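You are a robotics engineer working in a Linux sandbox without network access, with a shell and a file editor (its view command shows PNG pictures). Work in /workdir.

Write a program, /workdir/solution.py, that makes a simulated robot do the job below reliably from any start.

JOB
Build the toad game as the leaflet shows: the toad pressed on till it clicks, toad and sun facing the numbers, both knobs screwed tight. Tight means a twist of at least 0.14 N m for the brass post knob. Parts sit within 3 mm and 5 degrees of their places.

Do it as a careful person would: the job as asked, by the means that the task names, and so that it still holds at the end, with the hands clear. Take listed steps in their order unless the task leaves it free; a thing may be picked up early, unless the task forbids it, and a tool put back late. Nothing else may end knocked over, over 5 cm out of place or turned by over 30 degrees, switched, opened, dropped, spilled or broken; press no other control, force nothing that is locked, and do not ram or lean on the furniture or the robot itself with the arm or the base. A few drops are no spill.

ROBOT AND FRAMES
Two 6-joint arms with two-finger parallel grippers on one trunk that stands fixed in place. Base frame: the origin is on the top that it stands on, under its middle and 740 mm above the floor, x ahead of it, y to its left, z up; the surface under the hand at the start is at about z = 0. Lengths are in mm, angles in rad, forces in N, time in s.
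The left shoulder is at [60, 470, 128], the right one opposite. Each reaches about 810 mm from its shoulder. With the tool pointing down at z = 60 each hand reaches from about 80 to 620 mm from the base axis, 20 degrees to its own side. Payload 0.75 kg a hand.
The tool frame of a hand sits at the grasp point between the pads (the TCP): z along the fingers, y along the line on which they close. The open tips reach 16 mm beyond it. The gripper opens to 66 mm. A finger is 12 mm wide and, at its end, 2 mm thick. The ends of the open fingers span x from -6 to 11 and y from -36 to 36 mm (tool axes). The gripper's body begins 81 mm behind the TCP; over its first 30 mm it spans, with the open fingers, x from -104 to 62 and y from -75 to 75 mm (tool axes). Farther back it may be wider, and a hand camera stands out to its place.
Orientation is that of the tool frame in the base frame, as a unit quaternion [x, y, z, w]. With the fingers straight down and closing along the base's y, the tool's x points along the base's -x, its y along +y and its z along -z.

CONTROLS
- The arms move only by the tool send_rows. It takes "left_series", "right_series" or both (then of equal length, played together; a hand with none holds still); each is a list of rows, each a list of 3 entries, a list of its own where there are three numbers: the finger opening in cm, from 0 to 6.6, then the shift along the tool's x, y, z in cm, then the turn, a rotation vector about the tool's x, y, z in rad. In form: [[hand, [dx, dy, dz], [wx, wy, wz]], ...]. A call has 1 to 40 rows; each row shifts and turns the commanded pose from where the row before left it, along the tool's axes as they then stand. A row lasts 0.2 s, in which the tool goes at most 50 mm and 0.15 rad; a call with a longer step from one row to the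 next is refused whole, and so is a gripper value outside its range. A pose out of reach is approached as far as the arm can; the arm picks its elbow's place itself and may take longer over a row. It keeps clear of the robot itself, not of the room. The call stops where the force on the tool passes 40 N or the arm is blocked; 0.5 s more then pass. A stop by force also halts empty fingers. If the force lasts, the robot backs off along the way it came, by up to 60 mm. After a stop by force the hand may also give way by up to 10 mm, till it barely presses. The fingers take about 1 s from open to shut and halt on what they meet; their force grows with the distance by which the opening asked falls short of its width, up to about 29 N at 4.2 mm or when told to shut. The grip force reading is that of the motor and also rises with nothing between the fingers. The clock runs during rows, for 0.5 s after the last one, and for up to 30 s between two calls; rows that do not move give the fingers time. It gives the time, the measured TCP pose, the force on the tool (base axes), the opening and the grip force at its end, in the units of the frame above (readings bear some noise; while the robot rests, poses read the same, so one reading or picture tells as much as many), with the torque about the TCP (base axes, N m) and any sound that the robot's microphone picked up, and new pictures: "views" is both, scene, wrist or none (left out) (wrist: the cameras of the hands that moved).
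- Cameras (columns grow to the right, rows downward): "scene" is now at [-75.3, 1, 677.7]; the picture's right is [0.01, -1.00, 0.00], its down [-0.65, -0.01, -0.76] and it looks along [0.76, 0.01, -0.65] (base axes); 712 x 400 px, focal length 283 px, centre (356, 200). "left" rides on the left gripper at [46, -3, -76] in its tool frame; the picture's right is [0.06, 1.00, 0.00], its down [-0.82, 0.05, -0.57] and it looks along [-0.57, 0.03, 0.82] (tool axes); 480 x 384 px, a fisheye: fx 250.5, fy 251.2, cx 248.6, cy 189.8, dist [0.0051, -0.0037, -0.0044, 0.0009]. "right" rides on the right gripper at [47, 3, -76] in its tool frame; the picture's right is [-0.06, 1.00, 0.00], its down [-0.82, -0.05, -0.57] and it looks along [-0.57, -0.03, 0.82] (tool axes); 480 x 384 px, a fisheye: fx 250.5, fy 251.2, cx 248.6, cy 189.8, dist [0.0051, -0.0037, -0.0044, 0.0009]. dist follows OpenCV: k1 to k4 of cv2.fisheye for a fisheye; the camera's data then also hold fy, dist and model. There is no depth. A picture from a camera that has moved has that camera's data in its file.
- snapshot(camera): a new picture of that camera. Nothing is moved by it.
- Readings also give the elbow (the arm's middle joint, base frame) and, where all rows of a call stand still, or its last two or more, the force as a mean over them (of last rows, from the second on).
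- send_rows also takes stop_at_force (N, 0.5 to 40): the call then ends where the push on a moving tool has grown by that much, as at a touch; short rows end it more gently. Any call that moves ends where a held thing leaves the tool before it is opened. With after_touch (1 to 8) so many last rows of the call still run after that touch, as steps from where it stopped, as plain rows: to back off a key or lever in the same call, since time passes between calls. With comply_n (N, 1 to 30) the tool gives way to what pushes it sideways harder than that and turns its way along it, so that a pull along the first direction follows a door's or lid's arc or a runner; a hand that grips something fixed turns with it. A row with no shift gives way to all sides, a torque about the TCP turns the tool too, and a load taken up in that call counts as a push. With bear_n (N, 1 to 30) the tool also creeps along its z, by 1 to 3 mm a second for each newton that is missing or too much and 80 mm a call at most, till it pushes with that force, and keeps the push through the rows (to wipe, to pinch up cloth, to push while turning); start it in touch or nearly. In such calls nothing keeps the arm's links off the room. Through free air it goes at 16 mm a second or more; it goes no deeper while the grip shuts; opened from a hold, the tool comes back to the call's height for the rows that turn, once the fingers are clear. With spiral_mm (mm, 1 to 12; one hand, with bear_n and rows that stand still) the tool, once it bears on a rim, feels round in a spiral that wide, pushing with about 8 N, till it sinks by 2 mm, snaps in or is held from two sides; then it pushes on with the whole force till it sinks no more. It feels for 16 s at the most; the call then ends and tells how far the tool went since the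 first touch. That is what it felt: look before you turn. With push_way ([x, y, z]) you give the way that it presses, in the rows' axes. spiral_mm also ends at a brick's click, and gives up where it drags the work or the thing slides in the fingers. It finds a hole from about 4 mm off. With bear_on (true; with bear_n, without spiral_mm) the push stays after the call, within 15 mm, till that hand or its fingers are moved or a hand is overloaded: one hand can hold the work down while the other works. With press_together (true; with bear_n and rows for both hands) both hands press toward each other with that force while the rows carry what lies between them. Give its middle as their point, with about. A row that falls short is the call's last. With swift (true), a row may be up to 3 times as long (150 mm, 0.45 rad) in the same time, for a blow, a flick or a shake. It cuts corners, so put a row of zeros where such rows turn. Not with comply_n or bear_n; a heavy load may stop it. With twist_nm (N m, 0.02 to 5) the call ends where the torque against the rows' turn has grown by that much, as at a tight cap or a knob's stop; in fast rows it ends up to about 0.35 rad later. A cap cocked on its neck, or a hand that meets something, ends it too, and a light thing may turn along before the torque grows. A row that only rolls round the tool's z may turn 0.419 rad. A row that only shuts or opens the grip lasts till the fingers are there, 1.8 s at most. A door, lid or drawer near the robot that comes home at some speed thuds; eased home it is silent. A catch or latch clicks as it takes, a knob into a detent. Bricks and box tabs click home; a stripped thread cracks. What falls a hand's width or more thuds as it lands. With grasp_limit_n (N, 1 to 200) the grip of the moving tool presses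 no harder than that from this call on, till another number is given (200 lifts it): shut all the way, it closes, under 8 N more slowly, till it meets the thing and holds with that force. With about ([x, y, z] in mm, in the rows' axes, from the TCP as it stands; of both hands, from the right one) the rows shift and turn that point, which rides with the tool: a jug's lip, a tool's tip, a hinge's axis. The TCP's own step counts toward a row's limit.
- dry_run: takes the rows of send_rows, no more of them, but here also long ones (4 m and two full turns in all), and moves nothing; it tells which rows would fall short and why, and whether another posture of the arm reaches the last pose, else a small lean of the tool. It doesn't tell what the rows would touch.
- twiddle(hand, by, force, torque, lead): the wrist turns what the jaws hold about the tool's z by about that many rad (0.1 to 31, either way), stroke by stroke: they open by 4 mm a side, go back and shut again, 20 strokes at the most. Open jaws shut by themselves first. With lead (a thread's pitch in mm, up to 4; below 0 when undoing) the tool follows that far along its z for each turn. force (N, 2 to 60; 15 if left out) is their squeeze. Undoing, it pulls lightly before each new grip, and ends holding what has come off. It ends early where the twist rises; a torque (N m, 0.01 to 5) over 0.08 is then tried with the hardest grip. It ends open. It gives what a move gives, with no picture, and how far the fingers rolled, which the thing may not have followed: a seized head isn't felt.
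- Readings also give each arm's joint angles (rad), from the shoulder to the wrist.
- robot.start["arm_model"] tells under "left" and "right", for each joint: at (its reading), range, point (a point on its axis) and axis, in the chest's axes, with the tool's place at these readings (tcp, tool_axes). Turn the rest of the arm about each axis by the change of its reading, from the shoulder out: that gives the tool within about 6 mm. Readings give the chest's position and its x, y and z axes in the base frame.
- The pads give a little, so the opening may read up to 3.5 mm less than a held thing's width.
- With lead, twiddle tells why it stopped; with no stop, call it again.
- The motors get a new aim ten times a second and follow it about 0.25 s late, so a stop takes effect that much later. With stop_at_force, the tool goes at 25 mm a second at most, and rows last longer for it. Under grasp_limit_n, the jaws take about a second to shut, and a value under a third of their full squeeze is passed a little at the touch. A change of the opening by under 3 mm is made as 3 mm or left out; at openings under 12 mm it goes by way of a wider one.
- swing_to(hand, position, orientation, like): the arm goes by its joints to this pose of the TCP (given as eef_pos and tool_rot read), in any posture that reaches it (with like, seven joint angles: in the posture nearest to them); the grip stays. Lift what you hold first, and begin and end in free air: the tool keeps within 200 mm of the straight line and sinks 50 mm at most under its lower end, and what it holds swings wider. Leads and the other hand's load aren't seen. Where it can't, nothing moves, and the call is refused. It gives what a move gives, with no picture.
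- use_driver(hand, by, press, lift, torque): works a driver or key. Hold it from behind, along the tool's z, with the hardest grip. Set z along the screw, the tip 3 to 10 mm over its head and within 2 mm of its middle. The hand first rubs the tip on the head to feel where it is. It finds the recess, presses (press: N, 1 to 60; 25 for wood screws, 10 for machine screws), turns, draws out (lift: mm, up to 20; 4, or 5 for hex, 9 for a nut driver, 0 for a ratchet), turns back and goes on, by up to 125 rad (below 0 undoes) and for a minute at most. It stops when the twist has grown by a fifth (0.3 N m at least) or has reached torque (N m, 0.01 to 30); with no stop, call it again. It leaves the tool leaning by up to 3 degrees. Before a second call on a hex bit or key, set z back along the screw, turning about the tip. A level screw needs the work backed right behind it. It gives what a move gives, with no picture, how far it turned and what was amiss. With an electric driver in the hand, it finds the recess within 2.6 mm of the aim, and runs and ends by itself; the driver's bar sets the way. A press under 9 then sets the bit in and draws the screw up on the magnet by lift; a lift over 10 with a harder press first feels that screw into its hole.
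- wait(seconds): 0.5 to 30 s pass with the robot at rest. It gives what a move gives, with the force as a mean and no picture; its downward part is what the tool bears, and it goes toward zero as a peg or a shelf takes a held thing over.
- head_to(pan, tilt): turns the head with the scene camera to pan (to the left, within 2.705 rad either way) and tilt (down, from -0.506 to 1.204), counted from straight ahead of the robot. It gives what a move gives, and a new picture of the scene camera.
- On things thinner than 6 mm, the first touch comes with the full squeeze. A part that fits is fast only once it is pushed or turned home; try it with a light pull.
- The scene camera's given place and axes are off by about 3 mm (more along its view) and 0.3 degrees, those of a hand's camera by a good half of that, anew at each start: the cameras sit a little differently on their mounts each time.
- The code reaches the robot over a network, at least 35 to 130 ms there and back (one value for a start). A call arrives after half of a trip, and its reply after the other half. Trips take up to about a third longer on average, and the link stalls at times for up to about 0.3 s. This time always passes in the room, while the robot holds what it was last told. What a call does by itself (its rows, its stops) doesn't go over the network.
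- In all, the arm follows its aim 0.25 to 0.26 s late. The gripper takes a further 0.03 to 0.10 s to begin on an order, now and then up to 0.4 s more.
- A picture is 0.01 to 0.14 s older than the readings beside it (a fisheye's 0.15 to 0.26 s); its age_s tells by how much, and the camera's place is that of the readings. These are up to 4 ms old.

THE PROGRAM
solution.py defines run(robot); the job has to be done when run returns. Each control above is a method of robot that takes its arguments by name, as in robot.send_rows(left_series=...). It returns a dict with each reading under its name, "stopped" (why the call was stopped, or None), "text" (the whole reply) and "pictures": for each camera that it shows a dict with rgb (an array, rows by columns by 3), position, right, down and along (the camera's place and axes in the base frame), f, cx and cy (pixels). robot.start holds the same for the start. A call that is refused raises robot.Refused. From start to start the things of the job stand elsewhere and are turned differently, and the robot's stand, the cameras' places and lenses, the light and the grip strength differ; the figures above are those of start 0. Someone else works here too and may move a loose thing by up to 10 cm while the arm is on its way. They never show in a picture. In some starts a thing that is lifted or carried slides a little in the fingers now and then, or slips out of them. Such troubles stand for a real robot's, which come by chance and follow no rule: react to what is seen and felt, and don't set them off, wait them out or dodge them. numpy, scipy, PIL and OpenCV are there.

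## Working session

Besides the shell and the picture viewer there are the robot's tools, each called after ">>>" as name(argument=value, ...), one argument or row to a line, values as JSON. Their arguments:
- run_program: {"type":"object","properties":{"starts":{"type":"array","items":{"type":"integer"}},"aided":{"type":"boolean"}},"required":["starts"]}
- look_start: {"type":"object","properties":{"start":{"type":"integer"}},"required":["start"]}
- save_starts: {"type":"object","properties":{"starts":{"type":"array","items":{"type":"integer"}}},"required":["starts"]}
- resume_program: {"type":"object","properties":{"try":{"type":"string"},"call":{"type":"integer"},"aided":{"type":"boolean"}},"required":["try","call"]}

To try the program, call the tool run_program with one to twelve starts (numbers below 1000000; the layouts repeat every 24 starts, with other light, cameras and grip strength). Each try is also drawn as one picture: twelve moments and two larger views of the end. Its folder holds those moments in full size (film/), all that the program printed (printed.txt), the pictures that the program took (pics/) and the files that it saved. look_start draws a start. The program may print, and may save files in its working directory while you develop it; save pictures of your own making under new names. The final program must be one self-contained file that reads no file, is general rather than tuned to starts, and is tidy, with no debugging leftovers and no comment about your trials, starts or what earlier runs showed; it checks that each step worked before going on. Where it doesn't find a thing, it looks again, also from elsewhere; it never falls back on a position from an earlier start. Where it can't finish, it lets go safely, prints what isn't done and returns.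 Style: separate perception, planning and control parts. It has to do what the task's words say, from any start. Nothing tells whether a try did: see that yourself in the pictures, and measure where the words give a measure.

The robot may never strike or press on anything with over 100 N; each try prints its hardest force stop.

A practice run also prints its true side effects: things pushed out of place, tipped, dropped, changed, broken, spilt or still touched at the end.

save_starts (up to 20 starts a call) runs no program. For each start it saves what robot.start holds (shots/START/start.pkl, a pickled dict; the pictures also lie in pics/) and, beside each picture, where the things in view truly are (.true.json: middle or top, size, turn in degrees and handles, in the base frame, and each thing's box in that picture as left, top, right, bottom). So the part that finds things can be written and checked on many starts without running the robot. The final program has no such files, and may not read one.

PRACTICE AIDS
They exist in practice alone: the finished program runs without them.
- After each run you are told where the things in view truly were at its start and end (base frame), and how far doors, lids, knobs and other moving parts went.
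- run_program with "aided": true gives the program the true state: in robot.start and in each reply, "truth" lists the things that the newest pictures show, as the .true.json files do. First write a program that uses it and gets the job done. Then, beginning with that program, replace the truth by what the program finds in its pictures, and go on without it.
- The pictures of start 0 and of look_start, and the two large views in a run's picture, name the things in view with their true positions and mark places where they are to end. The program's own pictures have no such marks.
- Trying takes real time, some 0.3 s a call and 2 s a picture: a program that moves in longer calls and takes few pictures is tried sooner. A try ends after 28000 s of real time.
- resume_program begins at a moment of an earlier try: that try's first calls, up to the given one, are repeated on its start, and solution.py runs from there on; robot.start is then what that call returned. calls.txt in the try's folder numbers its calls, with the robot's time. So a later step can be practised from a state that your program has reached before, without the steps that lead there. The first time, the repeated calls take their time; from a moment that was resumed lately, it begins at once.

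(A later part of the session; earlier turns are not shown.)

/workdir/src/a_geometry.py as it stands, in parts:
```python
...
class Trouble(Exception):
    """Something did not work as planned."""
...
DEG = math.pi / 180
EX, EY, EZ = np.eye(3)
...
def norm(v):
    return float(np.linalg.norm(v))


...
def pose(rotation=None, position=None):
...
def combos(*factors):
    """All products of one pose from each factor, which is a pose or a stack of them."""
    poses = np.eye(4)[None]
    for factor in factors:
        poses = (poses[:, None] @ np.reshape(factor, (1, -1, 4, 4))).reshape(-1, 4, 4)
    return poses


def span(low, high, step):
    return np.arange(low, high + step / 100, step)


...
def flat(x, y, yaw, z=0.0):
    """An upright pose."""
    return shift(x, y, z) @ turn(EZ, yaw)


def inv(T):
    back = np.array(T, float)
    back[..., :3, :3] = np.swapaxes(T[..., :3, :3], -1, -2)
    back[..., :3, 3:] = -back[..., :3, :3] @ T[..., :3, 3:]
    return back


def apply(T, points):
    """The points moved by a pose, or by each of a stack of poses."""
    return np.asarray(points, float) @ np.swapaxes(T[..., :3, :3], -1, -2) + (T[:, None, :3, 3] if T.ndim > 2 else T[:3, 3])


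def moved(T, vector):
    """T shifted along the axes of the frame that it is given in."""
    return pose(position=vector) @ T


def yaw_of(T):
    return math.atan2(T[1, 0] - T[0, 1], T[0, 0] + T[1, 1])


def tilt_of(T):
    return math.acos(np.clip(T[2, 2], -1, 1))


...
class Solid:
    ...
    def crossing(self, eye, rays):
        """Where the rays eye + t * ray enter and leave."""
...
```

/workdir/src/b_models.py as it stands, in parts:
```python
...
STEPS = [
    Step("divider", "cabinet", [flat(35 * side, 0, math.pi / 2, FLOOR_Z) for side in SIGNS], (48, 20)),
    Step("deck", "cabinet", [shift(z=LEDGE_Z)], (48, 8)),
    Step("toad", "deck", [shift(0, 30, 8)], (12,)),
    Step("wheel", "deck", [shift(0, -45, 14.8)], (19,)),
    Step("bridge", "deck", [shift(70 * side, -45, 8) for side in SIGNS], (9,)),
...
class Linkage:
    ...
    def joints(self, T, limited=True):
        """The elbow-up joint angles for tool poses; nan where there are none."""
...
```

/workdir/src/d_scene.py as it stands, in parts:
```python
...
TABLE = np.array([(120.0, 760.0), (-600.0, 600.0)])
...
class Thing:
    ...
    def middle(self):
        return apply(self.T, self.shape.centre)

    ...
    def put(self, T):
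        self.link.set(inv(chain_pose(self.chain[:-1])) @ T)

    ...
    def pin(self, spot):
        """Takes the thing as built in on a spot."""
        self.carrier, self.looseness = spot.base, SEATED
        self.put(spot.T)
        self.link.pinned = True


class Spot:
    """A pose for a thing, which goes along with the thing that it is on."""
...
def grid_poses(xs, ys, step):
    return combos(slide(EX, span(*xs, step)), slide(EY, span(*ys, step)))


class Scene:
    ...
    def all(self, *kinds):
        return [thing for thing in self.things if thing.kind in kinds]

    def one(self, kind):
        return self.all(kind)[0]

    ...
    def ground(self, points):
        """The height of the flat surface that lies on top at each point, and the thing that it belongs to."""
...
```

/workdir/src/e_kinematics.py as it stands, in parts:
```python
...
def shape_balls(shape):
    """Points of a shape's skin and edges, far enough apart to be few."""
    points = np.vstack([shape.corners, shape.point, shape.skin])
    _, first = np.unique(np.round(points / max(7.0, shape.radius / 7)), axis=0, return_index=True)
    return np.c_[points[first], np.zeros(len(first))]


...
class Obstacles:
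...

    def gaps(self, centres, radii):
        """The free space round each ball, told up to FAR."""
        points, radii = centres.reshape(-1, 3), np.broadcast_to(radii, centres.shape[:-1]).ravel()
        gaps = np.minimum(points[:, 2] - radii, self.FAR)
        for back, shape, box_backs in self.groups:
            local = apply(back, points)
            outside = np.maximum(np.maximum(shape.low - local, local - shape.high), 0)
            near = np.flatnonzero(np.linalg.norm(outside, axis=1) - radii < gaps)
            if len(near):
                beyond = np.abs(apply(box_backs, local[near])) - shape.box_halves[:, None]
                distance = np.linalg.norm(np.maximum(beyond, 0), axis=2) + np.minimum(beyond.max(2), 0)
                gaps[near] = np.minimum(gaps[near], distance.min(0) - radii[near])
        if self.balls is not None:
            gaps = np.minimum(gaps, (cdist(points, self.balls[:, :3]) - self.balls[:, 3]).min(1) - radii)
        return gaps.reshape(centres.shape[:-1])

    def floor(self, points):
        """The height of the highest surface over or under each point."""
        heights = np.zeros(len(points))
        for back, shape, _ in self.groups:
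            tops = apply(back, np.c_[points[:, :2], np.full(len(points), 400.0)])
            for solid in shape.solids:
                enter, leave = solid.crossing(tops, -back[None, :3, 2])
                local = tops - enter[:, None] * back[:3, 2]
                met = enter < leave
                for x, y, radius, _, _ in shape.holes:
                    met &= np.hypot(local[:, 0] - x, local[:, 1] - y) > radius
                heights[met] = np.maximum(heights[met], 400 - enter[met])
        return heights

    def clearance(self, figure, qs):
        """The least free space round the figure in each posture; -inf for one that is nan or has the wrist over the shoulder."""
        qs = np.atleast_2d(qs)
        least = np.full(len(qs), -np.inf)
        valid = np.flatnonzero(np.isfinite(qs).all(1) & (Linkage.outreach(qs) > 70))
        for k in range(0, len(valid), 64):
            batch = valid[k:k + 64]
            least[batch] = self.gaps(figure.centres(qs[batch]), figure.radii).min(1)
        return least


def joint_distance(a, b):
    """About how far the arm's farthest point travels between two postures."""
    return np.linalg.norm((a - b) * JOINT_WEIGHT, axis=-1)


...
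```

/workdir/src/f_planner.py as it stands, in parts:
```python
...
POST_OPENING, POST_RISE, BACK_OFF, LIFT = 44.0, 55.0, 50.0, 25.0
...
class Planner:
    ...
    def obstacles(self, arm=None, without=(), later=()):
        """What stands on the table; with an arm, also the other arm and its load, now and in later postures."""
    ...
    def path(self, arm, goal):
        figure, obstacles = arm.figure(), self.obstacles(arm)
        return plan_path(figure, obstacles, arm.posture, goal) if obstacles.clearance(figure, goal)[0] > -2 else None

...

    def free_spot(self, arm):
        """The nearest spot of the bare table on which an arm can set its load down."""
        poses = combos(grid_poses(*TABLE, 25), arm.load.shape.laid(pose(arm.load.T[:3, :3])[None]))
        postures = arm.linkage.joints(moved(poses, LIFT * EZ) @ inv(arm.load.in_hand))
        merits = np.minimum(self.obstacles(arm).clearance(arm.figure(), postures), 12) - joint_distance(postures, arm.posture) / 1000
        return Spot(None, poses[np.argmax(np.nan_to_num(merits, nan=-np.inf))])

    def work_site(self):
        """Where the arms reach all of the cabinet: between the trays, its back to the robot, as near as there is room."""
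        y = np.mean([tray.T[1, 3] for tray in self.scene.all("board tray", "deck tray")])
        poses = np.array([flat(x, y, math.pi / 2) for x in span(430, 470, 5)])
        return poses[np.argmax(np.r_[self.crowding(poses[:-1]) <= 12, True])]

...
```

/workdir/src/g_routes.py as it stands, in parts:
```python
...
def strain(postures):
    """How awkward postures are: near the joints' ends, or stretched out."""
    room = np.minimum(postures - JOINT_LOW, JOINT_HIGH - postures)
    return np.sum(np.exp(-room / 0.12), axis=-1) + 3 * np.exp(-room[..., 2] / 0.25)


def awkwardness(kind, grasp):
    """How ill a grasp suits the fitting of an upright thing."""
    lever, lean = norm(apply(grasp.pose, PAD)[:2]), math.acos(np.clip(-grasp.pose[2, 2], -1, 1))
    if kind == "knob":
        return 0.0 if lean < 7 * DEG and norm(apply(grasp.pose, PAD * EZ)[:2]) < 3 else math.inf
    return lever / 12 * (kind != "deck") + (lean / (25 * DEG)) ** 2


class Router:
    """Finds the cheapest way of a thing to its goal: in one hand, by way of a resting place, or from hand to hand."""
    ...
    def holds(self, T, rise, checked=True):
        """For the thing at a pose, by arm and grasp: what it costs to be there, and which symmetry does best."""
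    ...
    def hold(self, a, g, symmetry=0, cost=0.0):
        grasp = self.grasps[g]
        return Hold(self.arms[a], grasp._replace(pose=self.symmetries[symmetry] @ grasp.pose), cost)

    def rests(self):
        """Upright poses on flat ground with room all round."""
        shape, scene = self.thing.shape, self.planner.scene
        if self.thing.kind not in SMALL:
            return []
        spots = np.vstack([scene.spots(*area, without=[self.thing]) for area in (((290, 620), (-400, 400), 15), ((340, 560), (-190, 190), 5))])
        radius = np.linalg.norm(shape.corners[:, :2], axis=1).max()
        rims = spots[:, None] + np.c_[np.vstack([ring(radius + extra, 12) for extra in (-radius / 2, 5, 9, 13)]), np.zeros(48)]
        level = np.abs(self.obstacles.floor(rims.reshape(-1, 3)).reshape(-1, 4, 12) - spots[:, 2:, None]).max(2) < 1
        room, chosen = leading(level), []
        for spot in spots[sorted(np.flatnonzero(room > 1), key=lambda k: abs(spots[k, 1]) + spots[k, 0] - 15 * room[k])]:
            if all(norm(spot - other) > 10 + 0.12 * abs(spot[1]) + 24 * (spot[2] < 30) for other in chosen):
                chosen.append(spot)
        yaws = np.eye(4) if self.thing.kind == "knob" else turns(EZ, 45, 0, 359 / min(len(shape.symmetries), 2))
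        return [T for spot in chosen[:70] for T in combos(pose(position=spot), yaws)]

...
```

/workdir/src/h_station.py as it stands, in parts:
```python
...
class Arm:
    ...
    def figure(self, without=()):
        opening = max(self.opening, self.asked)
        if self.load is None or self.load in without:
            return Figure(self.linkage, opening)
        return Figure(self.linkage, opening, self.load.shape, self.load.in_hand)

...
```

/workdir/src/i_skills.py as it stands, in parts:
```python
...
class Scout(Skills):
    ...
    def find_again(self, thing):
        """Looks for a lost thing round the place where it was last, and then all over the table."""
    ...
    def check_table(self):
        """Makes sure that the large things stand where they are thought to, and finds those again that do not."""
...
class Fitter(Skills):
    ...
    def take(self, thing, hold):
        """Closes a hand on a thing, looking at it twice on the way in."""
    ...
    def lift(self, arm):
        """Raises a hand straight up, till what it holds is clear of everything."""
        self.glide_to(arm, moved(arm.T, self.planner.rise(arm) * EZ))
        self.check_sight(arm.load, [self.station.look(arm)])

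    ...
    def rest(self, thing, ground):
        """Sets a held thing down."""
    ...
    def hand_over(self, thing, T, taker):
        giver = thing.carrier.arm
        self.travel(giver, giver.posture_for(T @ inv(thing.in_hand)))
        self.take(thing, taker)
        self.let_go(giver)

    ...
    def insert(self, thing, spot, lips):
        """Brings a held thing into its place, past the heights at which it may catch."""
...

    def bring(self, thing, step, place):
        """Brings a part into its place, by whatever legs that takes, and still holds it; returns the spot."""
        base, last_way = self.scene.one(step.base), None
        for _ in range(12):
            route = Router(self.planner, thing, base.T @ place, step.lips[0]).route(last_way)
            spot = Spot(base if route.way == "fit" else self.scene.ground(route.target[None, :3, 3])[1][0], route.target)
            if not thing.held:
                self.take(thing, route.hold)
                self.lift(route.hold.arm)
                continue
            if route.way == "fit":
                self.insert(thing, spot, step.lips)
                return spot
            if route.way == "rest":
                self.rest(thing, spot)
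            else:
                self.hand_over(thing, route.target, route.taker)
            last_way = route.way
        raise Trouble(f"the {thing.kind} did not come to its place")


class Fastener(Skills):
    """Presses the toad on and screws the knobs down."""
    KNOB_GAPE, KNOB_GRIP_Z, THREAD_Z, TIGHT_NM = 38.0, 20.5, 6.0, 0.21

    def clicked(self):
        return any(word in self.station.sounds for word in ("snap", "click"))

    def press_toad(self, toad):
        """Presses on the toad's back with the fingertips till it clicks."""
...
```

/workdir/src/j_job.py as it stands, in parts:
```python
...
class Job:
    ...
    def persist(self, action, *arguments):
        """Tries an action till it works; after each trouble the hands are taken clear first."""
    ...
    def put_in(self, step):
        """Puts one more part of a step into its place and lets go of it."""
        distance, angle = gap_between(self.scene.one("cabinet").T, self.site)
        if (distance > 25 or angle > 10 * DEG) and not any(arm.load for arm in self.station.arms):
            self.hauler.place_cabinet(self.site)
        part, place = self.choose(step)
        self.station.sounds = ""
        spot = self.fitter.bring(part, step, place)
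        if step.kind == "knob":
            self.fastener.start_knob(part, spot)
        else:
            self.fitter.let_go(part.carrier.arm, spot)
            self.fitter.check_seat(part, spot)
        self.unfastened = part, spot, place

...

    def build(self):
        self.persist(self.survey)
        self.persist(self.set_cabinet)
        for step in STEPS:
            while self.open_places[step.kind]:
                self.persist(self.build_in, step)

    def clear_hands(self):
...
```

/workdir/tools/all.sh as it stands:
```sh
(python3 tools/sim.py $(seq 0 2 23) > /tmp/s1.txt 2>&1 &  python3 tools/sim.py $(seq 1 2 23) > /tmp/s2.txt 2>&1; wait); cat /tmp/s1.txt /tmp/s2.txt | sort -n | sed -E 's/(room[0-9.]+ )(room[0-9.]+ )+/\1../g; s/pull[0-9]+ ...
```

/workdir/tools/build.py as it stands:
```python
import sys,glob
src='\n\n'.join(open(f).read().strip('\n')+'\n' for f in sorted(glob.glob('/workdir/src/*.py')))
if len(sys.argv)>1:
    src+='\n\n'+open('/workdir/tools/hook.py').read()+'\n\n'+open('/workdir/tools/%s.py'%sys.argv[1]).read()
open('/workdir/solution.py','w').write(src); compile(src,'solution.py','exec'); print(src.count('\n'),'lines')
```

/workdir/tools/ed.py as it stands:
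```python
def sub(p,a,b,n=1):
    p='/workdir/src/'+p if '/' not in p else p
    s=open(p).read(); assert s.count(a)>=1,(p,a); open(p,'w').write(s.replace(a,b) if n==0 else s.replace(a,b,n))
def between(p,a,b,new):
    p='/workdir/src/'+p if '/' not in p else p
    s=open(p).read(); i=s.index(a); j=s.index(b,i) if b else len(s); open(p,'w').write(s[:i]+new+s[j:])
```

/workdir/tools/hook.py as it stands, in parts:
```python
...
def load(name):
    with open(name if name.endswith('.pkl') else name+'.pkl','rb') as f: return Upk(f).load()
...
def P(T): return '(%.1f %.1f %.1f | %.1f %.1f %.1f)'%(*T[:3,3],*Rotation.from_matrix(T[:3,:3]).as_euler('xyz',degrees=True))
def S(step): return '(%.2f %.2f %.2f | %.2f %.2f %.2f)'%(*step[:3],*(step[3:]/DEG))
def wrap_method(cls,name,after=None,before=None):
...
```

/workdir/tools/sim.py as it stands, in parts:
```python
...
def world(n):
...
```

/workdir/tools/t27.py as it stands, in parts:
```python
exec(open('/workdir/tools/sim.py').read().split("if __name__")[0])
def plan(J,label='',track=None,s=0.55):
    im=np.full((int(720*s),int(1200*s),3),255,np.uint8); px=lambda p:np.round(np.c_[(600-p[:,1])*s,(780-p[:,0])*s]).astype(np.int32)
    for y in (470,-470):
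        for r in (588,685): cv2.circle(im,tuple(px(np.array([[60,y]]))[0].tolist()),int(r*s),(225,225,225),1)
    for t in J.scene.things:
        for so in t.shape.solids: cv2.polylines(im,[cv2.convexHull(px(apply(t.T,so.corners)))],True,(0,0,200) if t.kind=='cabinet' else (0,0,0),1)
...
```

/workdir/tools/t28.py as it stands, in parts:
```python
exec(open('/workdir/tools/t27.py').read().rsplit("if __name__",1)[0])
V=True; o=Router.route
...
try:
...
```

```bash
cd /workdir; cat tools/sim.py; cat tools/ed.py
```

```text
# kinematic stand-in for the robot: tests planning and control flow without vision
exec(open('/workdir/tools/mv.py').read())
class Kin:
    class Refused(Exception): pass
    def __init__(s,n):
        s.start=pickle.load(open(f'/workdir/shots/{n}/start.pkl','rb')); s.sides=('left','right'); s.t=0; s.n=0; s.pics=0
        s.L={h:Linkage(np.add(s.start['chest position'],s.start['arm_model'][h]['point'][1])) for h in s.sides}
        s.cmd={h:tool_of(s.start,h) for h in s.sides}; s.q={h:s.L[h].joints(s.cmd[h],False) for h in s.sides}; s.w={h:66.0 for h in s.sides}; s.width={h:23.8 for h in s.sides}; s.twist=0; s.turns=0
    def go(s,h):
        q=s.L[h].joints(s.cmd[h],False)+Arm.SAG; s.q[h]=np.clip(s.q[h],q-Arm.FRICTION,q+Arm.FRICTION)
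        if np.any(s.q[h]<JOINT_LOW-0.12) or np.any(s.q[h]>JOINT_HIGH+0.12): s.bad.add('%s %s'%(h,np.round(s.q[h],1)))
    bad=set()
    def reply(s,text='',stopped=None):
        r=dict(text=text,stopped=stopped,t=s.t); s.n+=1
        for h in s.sides:
            T=s.L[h].tool(s.q[h]); r.update({h+'_eef_pos':T[:3,3],h+'_tool_rot':Rotation.from_matrix(T[:3,:3]).as_quat(),h+'_grip_width':s.w[h],h+'_force':[0,0,0],h+'_ft_torque':-s.twist*T[:3,2]})
        return r
    def wait(s,seconds): s.t+=seconds; return s.reply()
    def head_to(s,**k): return s.reply()
    def swing_to(s,hand,position,orientation,like): s.cmd[hand]=pose(Rotation.from_quat(orientation).as_matrix(),position); s.go(hand); s.t+=1; return s.reply()
    def send_rows(s,left_series=None,right_series=None,**k):
        for h,rows in zip(s.sides,(left_series,right_series)):
            for w,d,r in rows or ():
                assert norm(d)<=5 and norm(r)<=(0.15 if norm(d)+norm(r[:2])>0 else 0.419) and 0<=w<=6.6,(w,d,r)
                s.cmd[h]=s.cmd[h]@step_pose(np.r_[np.multiply(d,10),r]); s.go(h); s.w[h]=10*w if w else s.width[h]
        s.t+=0.5+0.2*len(left_series or right_series); stop=None
        if 'twist_nm' in k:
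            s.turns+=1
            if s.turns%10 in (9,0): stop='twist'; s.twist=0.3
        return s.reply('heard: snap' if 'bear_n' in k else '',stop)
def world(n):
    R=Kin(n); st=Station(R,Scene()); J=Job(st,Planner(st.scene,st.arms)); DEV['J']=J; R.bad=set()
    J.scene.things=[Thing(k,T) for k,T,tilt in layout(n)]
    for t in J.scene.things:
        if t.kind not in FURNITURE+('leaflet',):
            o=[u for u in J.scene.all('board tray','deck tray') if np.all(np.abs(apply(inv(u.T),t.middle)[:2])<(127,147))]
            if o: t.pass_to(o[0],SETTLED)
    J.parts=J.scene.all(*[s.kind for s in STEPS]); J.site=J.planner.work_site()
    for s in STEPS: J.open_places[s.kind]=J.open_places[s.kind][:len(J.scene.all(s.kind))]
    return J,R
def _look(s,arm=None):
    s.robot.pics+=1; s.robot.t+=1; arm=arm or s.arms[0]
    return View(arm.picture,arm.chain+[arm.mount],[t.as_now() for t in s.scene.things],arm.blind(),arm.free)
Station.look=_look; Scene.refine=lambda *a,**k:[]; Scene.evidence=staticmethod(lambda *a:(0.9,0.9)); Scene.locate=lambda *a,**k:(0.9,0.9); Scene.find_near=lambda *a:True
wrap_method(Fitter,'take',before=lambda s,th,hold:s.station.robot.width.update({hold.arm.side:hold.grasp.width}))
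wrap_method(Fastener,'stroke',lambda r,s,arm,k,spot,gently:k.put(spot.T@shift(z=1)))
wrap_method(Fitter,'check_seat',before=lambda s,th,spot:th.put(spot.T))
OUT=[]
def note(x): OUT.append(x); V and builtins.print('   ',x,flush=True)
V=False; G['print']=lambda *a:note('!!'+' '.join(map(str,a)))
wrap_method(Planner,'next_pull',lambda r,s,goal:note('pull%d/c%.0f'%(len(r[0]),s.crowding(r[0]).max())))
wrap_method(Fitter,'take',before=lambda s,th,hold:note('%s:%s%s'%(th.kind[:4],hold.arm.side[0].upper(),'h' if th.held else '')+(' '+G2(hold.grasp)+P(th.T) if V else '')))
wrap_method(Fitter,'observe',lambda r,s,*a,**k:len(r)<3 and note('views%d'%len(r)))
wrap_method(Fastener,'screw',lambda r,s,k,spot:0)
wrap_method(Planner,'roll_room',lambda r,s,arm,*a:min(r[0]+r[1],9)<4 and note('room%.1f'%(r[0]+r[1])))
Job.ATTEMPTS=2
def whole(n,only=None):
    J,R=world(n); OUT.clear(); t0=time.time()
    try:
        J.persist(J.set_cabinet)
        for step in STEPS if only is None else ():
            while J.open_places[step.kind]: J.persist(J.build_in,step)
        J.clear_hands()
    except Trouble as e: note('STOP')
    builtins.print(n,np.round(J.site[:2,3]),' '.join(OUT),'| calls',R.n+R.pics,'pics',R.pics,'t %.0f cpu %.0f'%(R.t,time.time()-t0),list(R.bad)[:3] or '',flush=True)
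    return J
if __name__=='__main__':
    V='v' in sys.argv
    for n in [int(a) for a in sys.argv[1:] if a.isdigit()]: whole(n,'drag' if 'drag' in sys.argv else None)
def sub(p,a,b,n=1):
    p='/workdir/src/'+p if '/' not in p else p
    s=open(p).read(); assert s.count(a)>=1,(p,a); open(p,'w').write(s.replace(a,b) if n==0 else s.replace(a,b,n))
def between(p,a,b,new):
    p='/workdir/src/'+p if '/' not in p else p
    s=open(p).read(); i=s.index(a); j=s.index(b,i) if b else len(s); open(p,'w').write(s[:i]+new+s[j:])
```

```bash
cd /workdir; cat > /tmp/e1.py <<'EOF'
import sys; sys.path.insert(0,'/workdir/tools')
from ed import *
between('e_kinematics.py','    def floor(self, points):','    def clearance(self','''    def floor(self, points):
        """The height of the highest surface over or under each point."""
        heights = np.zeros(len(points))
        for back, shape, _ in self.groups:
            tops, down = apply(back, np.c_[points[:, :2], np.full(len(points), 400.0)]), -back[None, :3, 2]
            for solid in shape.solids:
                near = np.flatnonzero(np.linalg.norm(np.cross(tops - solid.centre, down), axis=1) < solid.radius)
                enter, leave = solid.crossing(tops[near], down)
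                local, met = tops[near] + enter[:, None] * down, enter < leave
                for x, y, radius, _, _ in shape.holes:
                    met &= np.hypot(local[:, 0] - x, local[:, 1] - y) > radius
                heights[near[met]] = np.maximum(heights[near[met]], 400 - enter[met])
        return heights

''')
between('g_routes.py','        spots = np.vstack([scene.spots(*area','        yaws = np.eye(4) if self.thing.kind == "knob"','''        xs, ys, cell = (290, 650), (-400, 400), 2.5
        spots = grid_poses(xs, ys, cell)[:, :3, 3]
        spots[:, 2] = scene.ground(spots)[0]
        heights = self.obstacles.floor(spots).reshape(len(span(*xs, cell)), -1)
        level = (ndimage.morphological_gradient(heights, 2) < 1) & (np.abs(heights - spots[:, 2].reshape(heights.shape)) < 1)
        room = cell * ndimage.distance_transform_edt(np.pad(level, 1))[1:-1, 1:-1].ravel() - np.linalg.norm(shape.corners[:, :2], axis=1).max()
        spots, chosen = spots[np.argsort(np.abs(spots[:, 1]) + spots[:, 0] - 4 * np.minimum(room, 14) + 1e4 * (room < 3))[:np.sum(room >= 3)]], []
        while len(spots) and len(chosen) < 70:
            chosen.append(spots[0])
            spots = spots[np.linalg.norm(spots - spots[0], axis=1) > 10 + 0.12 * abs(spots[0, 1]) + 24 * (spots[0, 2] < 30)]
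''')
sub('g_routes.py','for spot in chosen[:70] for T','for spot in chosen for T')
EOF
python3 /tmp/e1.py; cat tools/mv.py | head -30; time python3 tools/t28.py 19 knob 2>&1 | cut -c1-220 | head -40
```

```text
import glob
for _f in sorted(glob.glob('/workdir/src/*.py'))+['/workdir/tools/hook.py']: exec(compile(open(_f).read(),_f,'exec'))
def tool_of(st,h): return pose(Rotation.from_quat(st[h+'_tool_rot']).as_matrix(),st[h+'_eef_pos'])
def onplane(pic,T,px,axis,val):
    r=pic.rays(px)@T[:3,:3].T; t=(val-T[axis,3])/r[...,axis]; return T[:3,3]+t[...,None]*r
def gridded(pic,s=2,roi=None,gamma=0.5,step=20):
    x0,y0,w,h=roi or (0,0,pic.width,pic.height)
    im=(255*(pic.rgb[y0:y0+h,x0:x0+w,::-1]/255.)**gamma).astype(np.uint8); im=cv2.resize(im,None,fx=s,fy=s,interpolation=cv2.INTER_CUBIC)
    for x in range(-(-x0//step)*step,x0+w,step):
        cv2.putText(im,str(x),(int((x-x0+.5)*s)-10,10),0,0.33,(0,255,255),1)
        for y in range(-(-y0//step)*step,y0+h,step): cv2.circle(im,(int((x-x0+.5)*s),int((y-y0+.5)*s)),1,(0,0,255),-1)
    for y in range(-(-y0//step)*step,y0+h,step): cv2.putText(im,str(y),(0,int((y-y0+.5)*s)+4),0,0.33,(0,255,255),1)
    return im
def rectify(v,T,a,b,axes='xz',at=0.0,s=4,gamma=.7,step=10):
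    A,B=np.meshgrid(np.arange(a[0],a[1],1/s),np.arange(b[1],b[0],-1/s)); Q=np.full(A.shape+(3,),float(at)); Q[...,'xyz'.index(axes[0])]=A; Q[...,'xyz'.index(axes[1])]=B
    im=cv2.remap(v.picture.rgb[:,:,::-1].copy(),v.pixels(apply(T,Q)).astype(np.float32),None,cv2.INTER_CUBIC); im=(255*(im/255.)**gamma).astype(np.uint8)
    for x in range(int(np.ceil(a[0]/step))*step,a[1],step):
        for y in range(int(np.ceil(b[0]/step))*step,b[1],step): cv2.circle(im,(int((x-a[0])*s),int((b[1]-y)*s)),2 if x%(5*step)==0 and y%(5*step)==0 else 1,(255,0,0) if x==0 or y==0 else (0,255,0),-1)
    return im
def zoom(v,thing,size=110,s=3,gamma=.75,lines=True,items=None):
    u=v.pixels(thing.middle if hasattr(thing,'middle') else thing)
    return draw(v,s,gamma,(u[0]-size/2,u[1]-size/2,size,size),(items or [thing]) if lines else [])
def truth_poses(things):
    out=[]
    for t in things:
        k=KN.get(t['name']) or ('board tray' if t['centre'][1]>0 else 'deck tray'); sh=SHAPES[k]; c=t['centre']
        T=flat(c[0],c[1],t['yaw']*DEG,t['foot_top_z'][0])@shift(-sh.centre[0],-sh.centre[1])
        out.append((k,T,t['tilt']))
    return out
def layout(s):
[0 0 12] ROUTE knob right hand over 33.0 pad[ 3  1 13] lean30 w25 (391.8 2.8 191.4 | 3.3 -21.0 48.4) pad[0 0 9] lean90 w19
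[0 0 18] ROUTE knob right rest 13.4 pad[ 3  1 13] lean30 w25 (442.5 -240.0 5.0 | 0.0 0.0 -75.0) None
[0 0 30] ROUTE knob right hand over 30.9 pad[ 2 -2 12] lean10 w25 (390.8 6.6 193.5 | 36.7 -29.6 26.5) pad[0 0 5] lean90 w25
[0 0 31] ROUTE knob right fit 3.0 pad[-1  3 12] lean0 w25 (329.0 -166.6 106.0 | 0.0 0.0 30.0) None
[0 0 31] ROUTE knob right fit 3.0 pad[-1  3 12] lean0 w25 (329.0 -166.6 106.0 | 0.0 0.0 30.0) None
    knob:R pad[-1  3 12] lean0 w25(609.0 -408.0 5.0 | 0.0 0.0 88.0)
[0 0 31] ROUTE knob right fit 0.6 pad[-1  3 11] lean0 w25 (329.0 -166.6 106.0 | 0.0 0.0 105.0) None
[0 0 43] ROUTE knob right hand over 33.0 pad[ 3  1 13] lean30 w25 (391.8 2.8 191.4 | 3.3 -21.0 48.4) pad[0 0 9] lean90 w19
    knob:R pad[ 3  1 13] lean30 w25(676.0 -505.0 0.0 | 0.0 0.0 -40.0)
[0 0 52] ROUTE knob right hand over 30.4 pad[ 2  1 13] lean30 w25 (391.8 2.8 191.4 | 3.3 -21.0 48.4) pad[0 0 9] lean90 w19
    knob:Lh pad[0 0 9] lean90 w19(391.8 2.8 191.4 | 3.3 -21.0 48.4)
FAIL knob (391.8 2.8 191.4 | 3.3 -21.0 48.4) True starts [26 46] [26 46] ends [4 0] rests 70 60
    !!Trouble: there is no way to bring the knob to its place.
[0 0 54] ROUTE knob left hand over 38.4 pad[0 0 9] lean90 w19 (384.2 -86.7 193.6 | 32.6 -34.5 101.7) pad[ 2  0 13] lean40 w25
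    knob:Rh pad[ 2  0 13] lean40 w25(384.2 -86.7 193.6 | 32.6 -34.5 101.7)
[0 0 64] ROUTE knob right rest 38.5 pad[ 2  0 13] lean40 w25 (442.5 -240.0 5.0 | 0.0 0.0 105.0) None
[0 0 74] ROUTE knob right hand over 30.3 pad[-2  3 12] lean0 w25 (394.2 5.2 193.6 | 20.4 -42.6 22.4) pad[0 0 5] lean90 w25
    knob:R pad[-2  3 12] lean0 w25(442.5 -240.0 5.0 | 0.0 0.0 105.0)
[0 0 79] ROUTE knob right hand over 28.8 pad[-2  3 12] lean0 w25 (394.2 5.2 193.6 | 20.4 -42.6 22.4) pad[0 0 5] lean90 w25
    knob:Lh pad[0 0 5] lean90 w25(394.2 5.2 193.6 | 20.4 -42.6 22.4)
FAIL knob (394.2 5.2 193.6 | 20.4 -42.6 22.4) True starts [35 46] [35 46] ends [4 0] rests 70 60
    !!Trouble: there is no way to bring the knob to its place.
real	1m21.375s
user	1m21.300s
sys	0m2.348s
```

```bash
cd /workdir; cat > tools/t30.py <<'EOF'
exec(open('/workdir/tools/t27.py').read().rsplit("if __name__",1)[0])
J,R=world(int(sys.argv[1])); cab=J.scene.one('cabinet'); cab.put(J.site); builtins.print(P(J.site))
for st in STEPS[:7]:
    for t,p in zip(J.scene.all(st.kind),st.places): b=J.scene.one(st.base); t.pin(Spot(b,b.T@p))
k=J.scene.all('knob')[0]; st=STEPS[7]
r=Router(J.planner,k,cab.T@st.places[0],12); t0=time.time(); RS=r.rests(); builtins.print(time.time()-t0,len(RS),P(r.goal))
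up=np.array([awkwardness('knob',g)==0 for g in r.grasps])
for T in RS[:30]:
    t0=time.time(); c,_=r.holds(T,LIFT); t1=time.time(); u,_=r.holds(T,LIFT,False)
    builtins.print(np.round(T[:3,3]),np.round(apply(inv(cab.T),T[:3,3])),'any',c.min(1),'up',c[:,up].min(1),'unchecked up',u[:,up].min(1),'%.2f %.2f'%(t1-t0,time.time()-t1))
EOF
python3 tools/t30.py 19
```

```text
(430.0 -42.0 0.0 | 0.0 0.0 90.0)
0.3002278804779053 70 (329.0 82.6 106.0 | 0.0 0.0 90.0)
[368.  -2.  66.] [39. 62. 66.] any [inf inf] up [inf inf] unchecked up [inf inf] 0.32 0.00
[365. -12.  66.] [29. 65. 66.] any [inf inf] up [inf inf] unchecked up [ inf 2.51] 0.35 0.00
[378.  -5.  66.] [37. 52. 66.] any [inf inf] up [inf inf] unchecked up [inf inf] 0.30 0.00
[420.   2.  66.] [44. 10. 66.] any [0.96  inf] up [inf inf] unchecked up [inf inf] 0.25 0.00
[430.   0.  66.] [42.  0. 66.] any [1.09  inf] up [inf inf] unchecked up [inf inf] 0.24 0.00
[315. 118.   0.] [159. 115.   0.] any [0.5 inf] up [inf inf] unchecked up [0.05  inf] 0.19 0.00
[410.   0.  66.] [42. 20. 66.] any [0.92  inf] up [inf inf] unchecked up [inf inf] 0.26 0.00
[428.  10.  66.] [52.  2. 66.] any [0.88  inf] up [inf inf] unchecked up [inf inf] 0.25 0.00
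[400.  -2.  66.] [39. 30. 66.] any [1.49  inf] up [inf inf] unchecked up [inf inf] 0.27 0.00
[440.  -2.  66.] [ 40. -10.  66.] any [2.62  inf] up [inf inf] unchecked up [inf inf] 0.22 0.00
[430.  22.  66.] [64.  0. 66.] any [0.96  inf] up [inf inf] unchecked up [inf inf] 0.24 0.00
[440.  10.  66.] [ 52. -10.  66.] any [1.33  inf] up [inf inf] unchecked up [inf inf] 0.22 0.00
[422.  -8.  66.] [34.  8. 66.] any [1.92  inf] up [inf inf] unchecked up [inf inf] 0.24 0.00
[438. -12.  66.] [30. -8. 66.] any [inf inf] up [inf inf] unchecked up [inf inf] 0.21 0.00
[412.  10.  66.] [52. 18. 66.] any [0.88  inf] up [inf inf] unchecked up [inf inf] 0.26 0.00
[432.  35.  66.] [77. -2. 66.] any [0.95  inf] up [inf inf] unchecked up [inf inf] 0.23 0.00
[368. -78.  66.] [-36.  62.  66.] any [inf inf] up [inf inf] unchecked up [ inf 0.36] 0.35 0.00
[315. 168.   0.] [209. 115.   0.] any [0.27  inf] up [0.27  inf] unchecked up [0.04  inf] 0.13 0.00
[450.   0.  66.] [ 42. -20.  66.] any [inf inf] up [inf inf] unchecked up [inf inf] 0.19 0.00
[420.  45.  66.] [87. 10. 66.] any [1.12  inf] up [6.08  inf] unchecked up [4.01  inf] 0.25 0.00
[442. -25.  66.] [ 17. -12.  66.] any [inf inf] up [inf inf] unchecked up [inf inf] 0.21 0.00
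[365. 110.   0.] [152.  65.   0.] any [0.9 inf] up [inf inf] unchecked up [0.11  inf] 0.25 0.00
[425. -88.  66.] [-46.   5.  66.] any [ inf 0.63] up [inf inf] unchecked up [ inf 0.94] 0.31 0.00
[440.  48.  66.] [ 90. -10.  66.] any [4.45  inf] up [inf inf] unchecked up [inf inf] 0.21 0.00
[ 315. -205.    0.] [-163.  115.    0.] any [ inf 0.55] up [inf inf] unchecked up [ inf 0.07] 0.17 0.00
[440. -72.  66.] [-31. -10.  66.] any [ inf 6.09] up [inf inf] unchecked up [ inf 2.52] 0.27 0.00
[405. -82.  66.] [-41.  25.  66.] any [ inf 1.03] up [inf inf] unchecked up [ inf 0.66] 0.32 0.00
[498.   0.  66.] [ 42. -68.  66.] any [inf inf] up [inf inf] unchecked up [inf inf] 0.12 0.00
[ 430. -108.   66.] [-66.   0.  66.] any [ inf 0.58] up [ inf 3.49] unchecked up [ inf 0.64] 0.34 0.00
[315. 222.   0.] [264. 115.   0.] any [0.31  inf] up [0.31  inf] unchecked up [0.08  inf] 0.13 0.00
```

```bash
cd /workdir; cat > /tmp/e2.py <<'EOF'
import sys; sys.path.insert(0,'/workdir/tools')
from ed import *
sub('e_kinematics.py','''    def gaps(self, centres, radii):
        """The free space round each ball, told up to FAR."""''','''    def gaps(self, centres, radii, table=0.0):
        """The free space round each ball, told up to FAR; the table is taken to be at a height."""''')
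sub('e_kinematics.py','gaps = np.minimum(points[:, 2] - radii, self.FAR)','gaps = np.minimum(points[:, 2] - table - radii, self.FAR)')
between('f_planner.py','    def free_spot(self, arm):','    def work_site(self)','''    def free_spot(self, arm):
        """A near spot of the bare table, with room all round, on which an arm can set its load down."""
        shape, obstacles = arm.load.shape, self.obstacles(arm)
        laid = shape.laid(pose(arm.load.T[:3, :3])[None])[0]
        poses = combos(grid_poses(*TABLE, 25), flat(0, 0, yaw_of(laid)) if tilt_of(laid) < 10 * DEG else laid)
        postures = arm.linkage.joints(moved(poses, LIFT * EZ) @ inv(arm.load.in_hand))
        room = obstacles.gaps(apply(poses, shape_balls(shape)[:, :3]), 0.0, table=-np.inf).min(1)
        merits = room + np.minimum(obstacles.clearance(arm.figure(), postures), 15) - joint_distance(postures, arm.posture) / 100 - strain(postures)
        return Spot(None, poses[np.argmax(np.nan_to_num(merits, nan=-np.inf))])

''')
between('i_skills.py','    def bring(self, thing, step, place):','class Fastener','''    def fetch(self, thing, step, place):
        """Gets a part, by whatever legs that takes, into a hand that can put it into a place; returns that as a spot."""
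        base, last_way = self.scene.one(step.base), None
        for _ in range(12):
            route = Router(self.planner, thing, base.T @ place, step.lips[0]).route(last_way)
            if not thing.held:
                self.take(thing, route.hold)
                self.lift(route.hold.arm)
                continue
            if route.way == "fit":
                return Spot(base, route.target)
            if route.way == "rest":
                self.rest(thing, Spot(self.scene.ground(route.target[None, :3, 3])[1][0], route.target))
            else:
                self.hand_over(thing, route.target, route.taker)
            last_way = route.way
        raise Trouble(f"the {thing.kind} did not get into the right hand")


''')
sub('i_skills.py','did not get into the right hand','did not get into a hand that can fit it')
sub('j_job.py','''        spot = self.fitter.bring(part, step, place)
''','''        spot = self.fitter.fetch(part, step, place)
        self.fitter.insert(part, spot, step.lips)
''')
sub('j_job.py','''    def build(self):
        self.persist(self.survey)
        self.persist(self.set_cabinet)
        for step in STEPS:
            while self.open_places[step.kind]:
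                self.persist(self.build_in, step)
''','''    def ferry(self, knob):
        """Takes a knob over the bare deck to the left arm's side, for later the boards stand in the way."""
        self.scout.check_table()
        if knob not in self.scene.things:
            self.scout.find_again(knob)
        self.fitter.fetch(knob, STEPS[-1], STEPS[-1].places[0])
        self.fitter.rest(knob, self.planner.free_spot(knob.carrier.arm))

    def take_step(self, step):
        if step.kind == "toad":
            knobs, shoulder = [part for part in self.parts if part.kind == "knob"], self.station.arms[1].linkage.shoulder
            self.persist(self.ferry, max(knobs, key=lambda knob: norm(knob.middle - shoulder)))
        while self.open_places[step.kind]:
            self.persist(self.build_in, step)

    def build(self):
        self.persist(self.survey)
        self.persist(self.set_cabinet)
        for step in STEPS:
            self.take_step(step)
''')
sub('/workdir/tools/sim.py','''            while J.open_places[step.kind]: J.persist(J.build_in,step)''','''            J.take_step(step)''')
sub('/workdir/tools/hook.py','''                while J.open_places[step.kind]: J.persist(J.build_in,step)''','''                if J.open_places[step.kind] and (step.kind!='toad' or not any(k.middle[1]>100 for k in J.scene.all('knob'))): J.take_step(step)
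                while J.open_places[step.kind]: J.persist(J.build_in,step)''')
EOF
python3 /tmp/e2.py; time python3 tools/sim.py 19 v 2>&1 | cut -c1-400 | tail -22
```

```text
    pull27/c10
    pull11/c3
    divi:L pad[ 0  0 34] lean30 w6(536.0 255.0 5.0 | 0.0 0.0 90.0)
    divi:L pad[30  0 34] lean30 w6(582.0 255.0 5.0 | 0.0 0.0 90.0)
    divi:Rh pad[-15   0  34] lean30 w6(398.1 -0.5 178.5 | -20.8 -0.5 85.4)
    deck:R pad[ 0 30 17] lean15 w14(447.0 -337.0 23.0 | 0.0 0.0 88.0)
    knob:R pad[ 0  2 16] lean50 w25(676.0 -505.0 0.0 | 0.0 0.0 -40.0)
    knob:L pad[-3  2 12] lean0 w25(417.5 47.5 66.0 | 0.0 0.0 -15.0)
    toad:R pad[ 0  0 14] lean20 w45(595.0 -260.9 5.0 | 0.0 0.0 88.0)
    brid:L pad[ 0  0 33] lean21 w12(635.0 315.0 5.0 | 0.0 0.0 90.0)
    brid:L pad[ 0  0 33] lean50 w12(635.0 195.0 5.0 | 0.0 0.0 90.0)
    brid:Rh pad[-28   0  12] lean20 w15(396.5 -90.4 182.9 | -20.8 -0.4 85.5)
    sun :L pad[ 0  0 94] lean30 w6(398.0 255.0 5.0 | 0.0 0.0 90.0)
    side:L pad[ 0  0 42] lean15 w6(444.0 255.0 5.0 | 0.0 0.0 90.0)
    side:L pad[76  0 28] lean30 w6(490.0 255.0 5.0 | 0.0 0.0 90.0)
    side:Rh pad[ 0  0 42] lean15 w6(399.6 -90.6 174.8 | -20.8 -0.4 85.5)
    knob:L pad[-3  1 12] lean0 w25(295.0 150.0 0.0 | 0.0 0.0 -15.0)
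    knob:R pad[-1  3 12] lean0 w25(609.0 -408.0 5.0 | 0.0 0.0 88.0)
19 [430. -42.] pull27/c10 pull11/c3 divi:L pad[ 0  0 34] lean30 w6(536.0 255.0 5.0 | 0.0 0.0 90.0) divi:L pad[30  0 34] lean30 w6(582.0 255.0 5.0 | 0.0 0.0 90.0) divi:Rh pad[-15   0  34] lean30 w6(398.1 -0.5 178.5 | -20.8 -0.5 85.4) deck:R pad[ 0 30 17] lean15 w14(447.0 -337.0 23.0 | 0.0 0.0 88.0) knob:R pad[ 0  2 16] lean50 w25(676.0 -505.0 0.0 | 0.0 0.0 -40.0) knob:L pad[-3  2 12] lean0 w25(417.
real	0m57.529s
user	0m59.871s
sys	0m1.485s
```

```bash
cd /workdir; python3 tools/build.py x_full; (nohup nice bash tools/all.sh > /tmp/all.txt 2>&1 &)
```

```text
2764 lines
```

>>> run_program(
  starts=[115,97],
  aided=true,
)

```text
start 115: the program ran to its end; ended at 1677 s after 1151 calls; force stops 0; side effects: none; picture: runs/037_start115/film.png
truly, at the start (base frame, mm): toad game cabinet middle [541.0, -39.0, 59.0], turned -165.0 degrees; cream sun board middle [398.0, 255.0, 58.0], turned 90.0 degrees; red side board middle [444.0, 255.0, 32.0], turned 90.0 degrees; red side board middle [490.0, 255.0, 32.0], turned 90.0 degrees; pale divider middle [536.0, 255.0, 28.0], turned 90.0 degrees; pale divider middle [582.0, 255.0, 28.0], turned 90.0 degrees; green deck middle [447.0, -337.0, 40.0], turned 88.0 degrees; yellow paddle wheel middle [620.0, -361.0, 16.0], turned -8.0 degrees; chrome bridge middle [635.0, 195.0, 23.0], turned 90.0 degrees; chrome bridge middle [635.0, 315.0, 23.0], turned 90.0 degrees; brass toad middle [599.0, -261.0, 34.0], turned 88.0 degrees; brass post knob middle [676.0, -505.0, 9.0], turned -40.0 degrees; brass post knob middle [609.0, -408.0, 14.0], turned 88.0 degrees; toad game leaflet middle [188.0, -158.0, 133.0], turned 88.0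 degrees; grey parts tray middle [520.0, 255.0, 10.0], turned 90.0 degrees
truly, at the end (base frame, mm): toad game cabinet middle [418.0, -35.0, 59.0], turned 91.0 degrees; cream sun board middle [319.0, -37.0, 119.0], turned 91.0 degrees; red side board middle [415.0, 86.0, 93.0], turned -179.0 degrees; red side board middle [421.0, -157.0, 93.0], turned 1.0 degrees; green deck middle [419.0, -34.0, 75.0], turned 91.0 degrees; yellow paddle wheel middle [464.0, -31.0, 84.0], turned 91.0 degrees; chrome bridge middle [465.0, -103.0, 84.0], turned 90.0 degrees; chrome bridge middle [463.0, 37.0, 84.0], turned 91.0 degrees; brass toad middle [393.0, -35.0, 95.0], turned 91.0 degrees; brass post knob middle [316.0, 88.0, 115.0], turned -159.0 degrees; brass post knob middle [320.0, -161.0, 115.0], turned 80.0 degrees; grey parts tray middle [497.0, -339.0, 12.0], turned 88.0 degrees; toad game leaflet middle [181.0, -158.0, 133.0], turned 89.0 degrees; grey parts tray middle [528.0, 273.0, 10.0], turned 90.0 degrees
[1151] open {} calls 1151 t 1677 real 2465

start 97: the program ran to its end; ended at 1424 s after 1009 calls; force stops 0; side effects: none; picture: runs/037_start97/film.png
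truly, at the start (base frame, mm): toad game cabinet middle [514.0, -56.0, 59.0], turned -85.0 degrees; cream sun board middle [398.0, 255.0, 58.0], turned 90.0 degrees; red side board middle [444.0, 255.0, 32.0], turned 90.0 degrees; red side board middle [490.0, 255.0, 32.0], turned 90.0 degrees; pale divider middle [536.0, 255.0, 28.0], turned 90.0 degrees; pale divider middle [582.0, 255.0, 28.0], turned 90.0 degrees; green deck middle [470.0, -345.0, 40.0], turned 90.0 degrees; yellow paddle wheel middle [641.0, -325.0, 16.0], turned 19.0 degrees; chrome bridge middle [635.0, 195.0, 23.0], turned 90.0 degrees; chrome bridge middle [688.0, 287.0, 18.0], turned 79.0 degrees; brass toad middle [619.0, -263.0, 34.0], turned 90.0 degrees; brass post knob middle [590.0, -445.0, 14.0], turned 90.0 degrees; brass post knob middle [511.0, -503.0, 9.0], turned -95.0 degrees; toad game leaflet middle [194.0, -53.0, 133.0], turned 83.0 degrees; grey parts tray middle [520.0, 255.0, 10.0], turned 90.0 degrees; grey parts tray middle [520.0, -345.0, 12.0], turned 90.0 degrees
truly, at the end (base frame, mm): toad game cabinet middle [434.0, -84.0, 59.0], turned 92.0 degrees; cream sun board middle [335.0, -88.0, 119.0], turned 92.0 degrees; red side board middle [430.0, 38.0, 93.0], turned -178.0 degrees; red side board middle [438.0, -206.0, 93.0], turned 2.0 degrees; pale divider middle [435.0, -119.0, 33.0], turned 2.0 degrees; green deck middle [435.0, -83.0, 75.0], turned 92.0 degrees; yellow paddle wheel middle [480.0, -82.0, 84.0], turned 93.0 degrees; chrome bridge middle [477.0, -11.0, 84.0], turned 92.0 degrees; chrome bridge middle [482.0, -151.0, 84.0], turned -87.0 degrees; brass toad middle [408.0, -84.0, 95.0], turned 94.0 degrees; brass post knob middle [302.0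, 224.0, 9.0], turned 157.0 degrees; brass post knob middle [339.0, -213.0, 121.0], turned -21.0 degrees; grey parts tray middle [528.0, -362.0, 12.0], turned 93.0 degrees; grey parts tray middle [520.0, 255.0, 10.0], turned 90.0 degrees
[482] Trouble: the right hand met something.
[910] Trouble: the knob is not on its stud.
[1002] Trouble: the knob is not on its stud.
[1007] Trouble: there is no way to slide the cabinet to its place.
[1008] Trouble: there is no way to slide the cabinet to its place.
[1008] Stopped there were too many troubles with one step
[1009] open {'knob': 2} calls 1009 t 1424 real 2177
```

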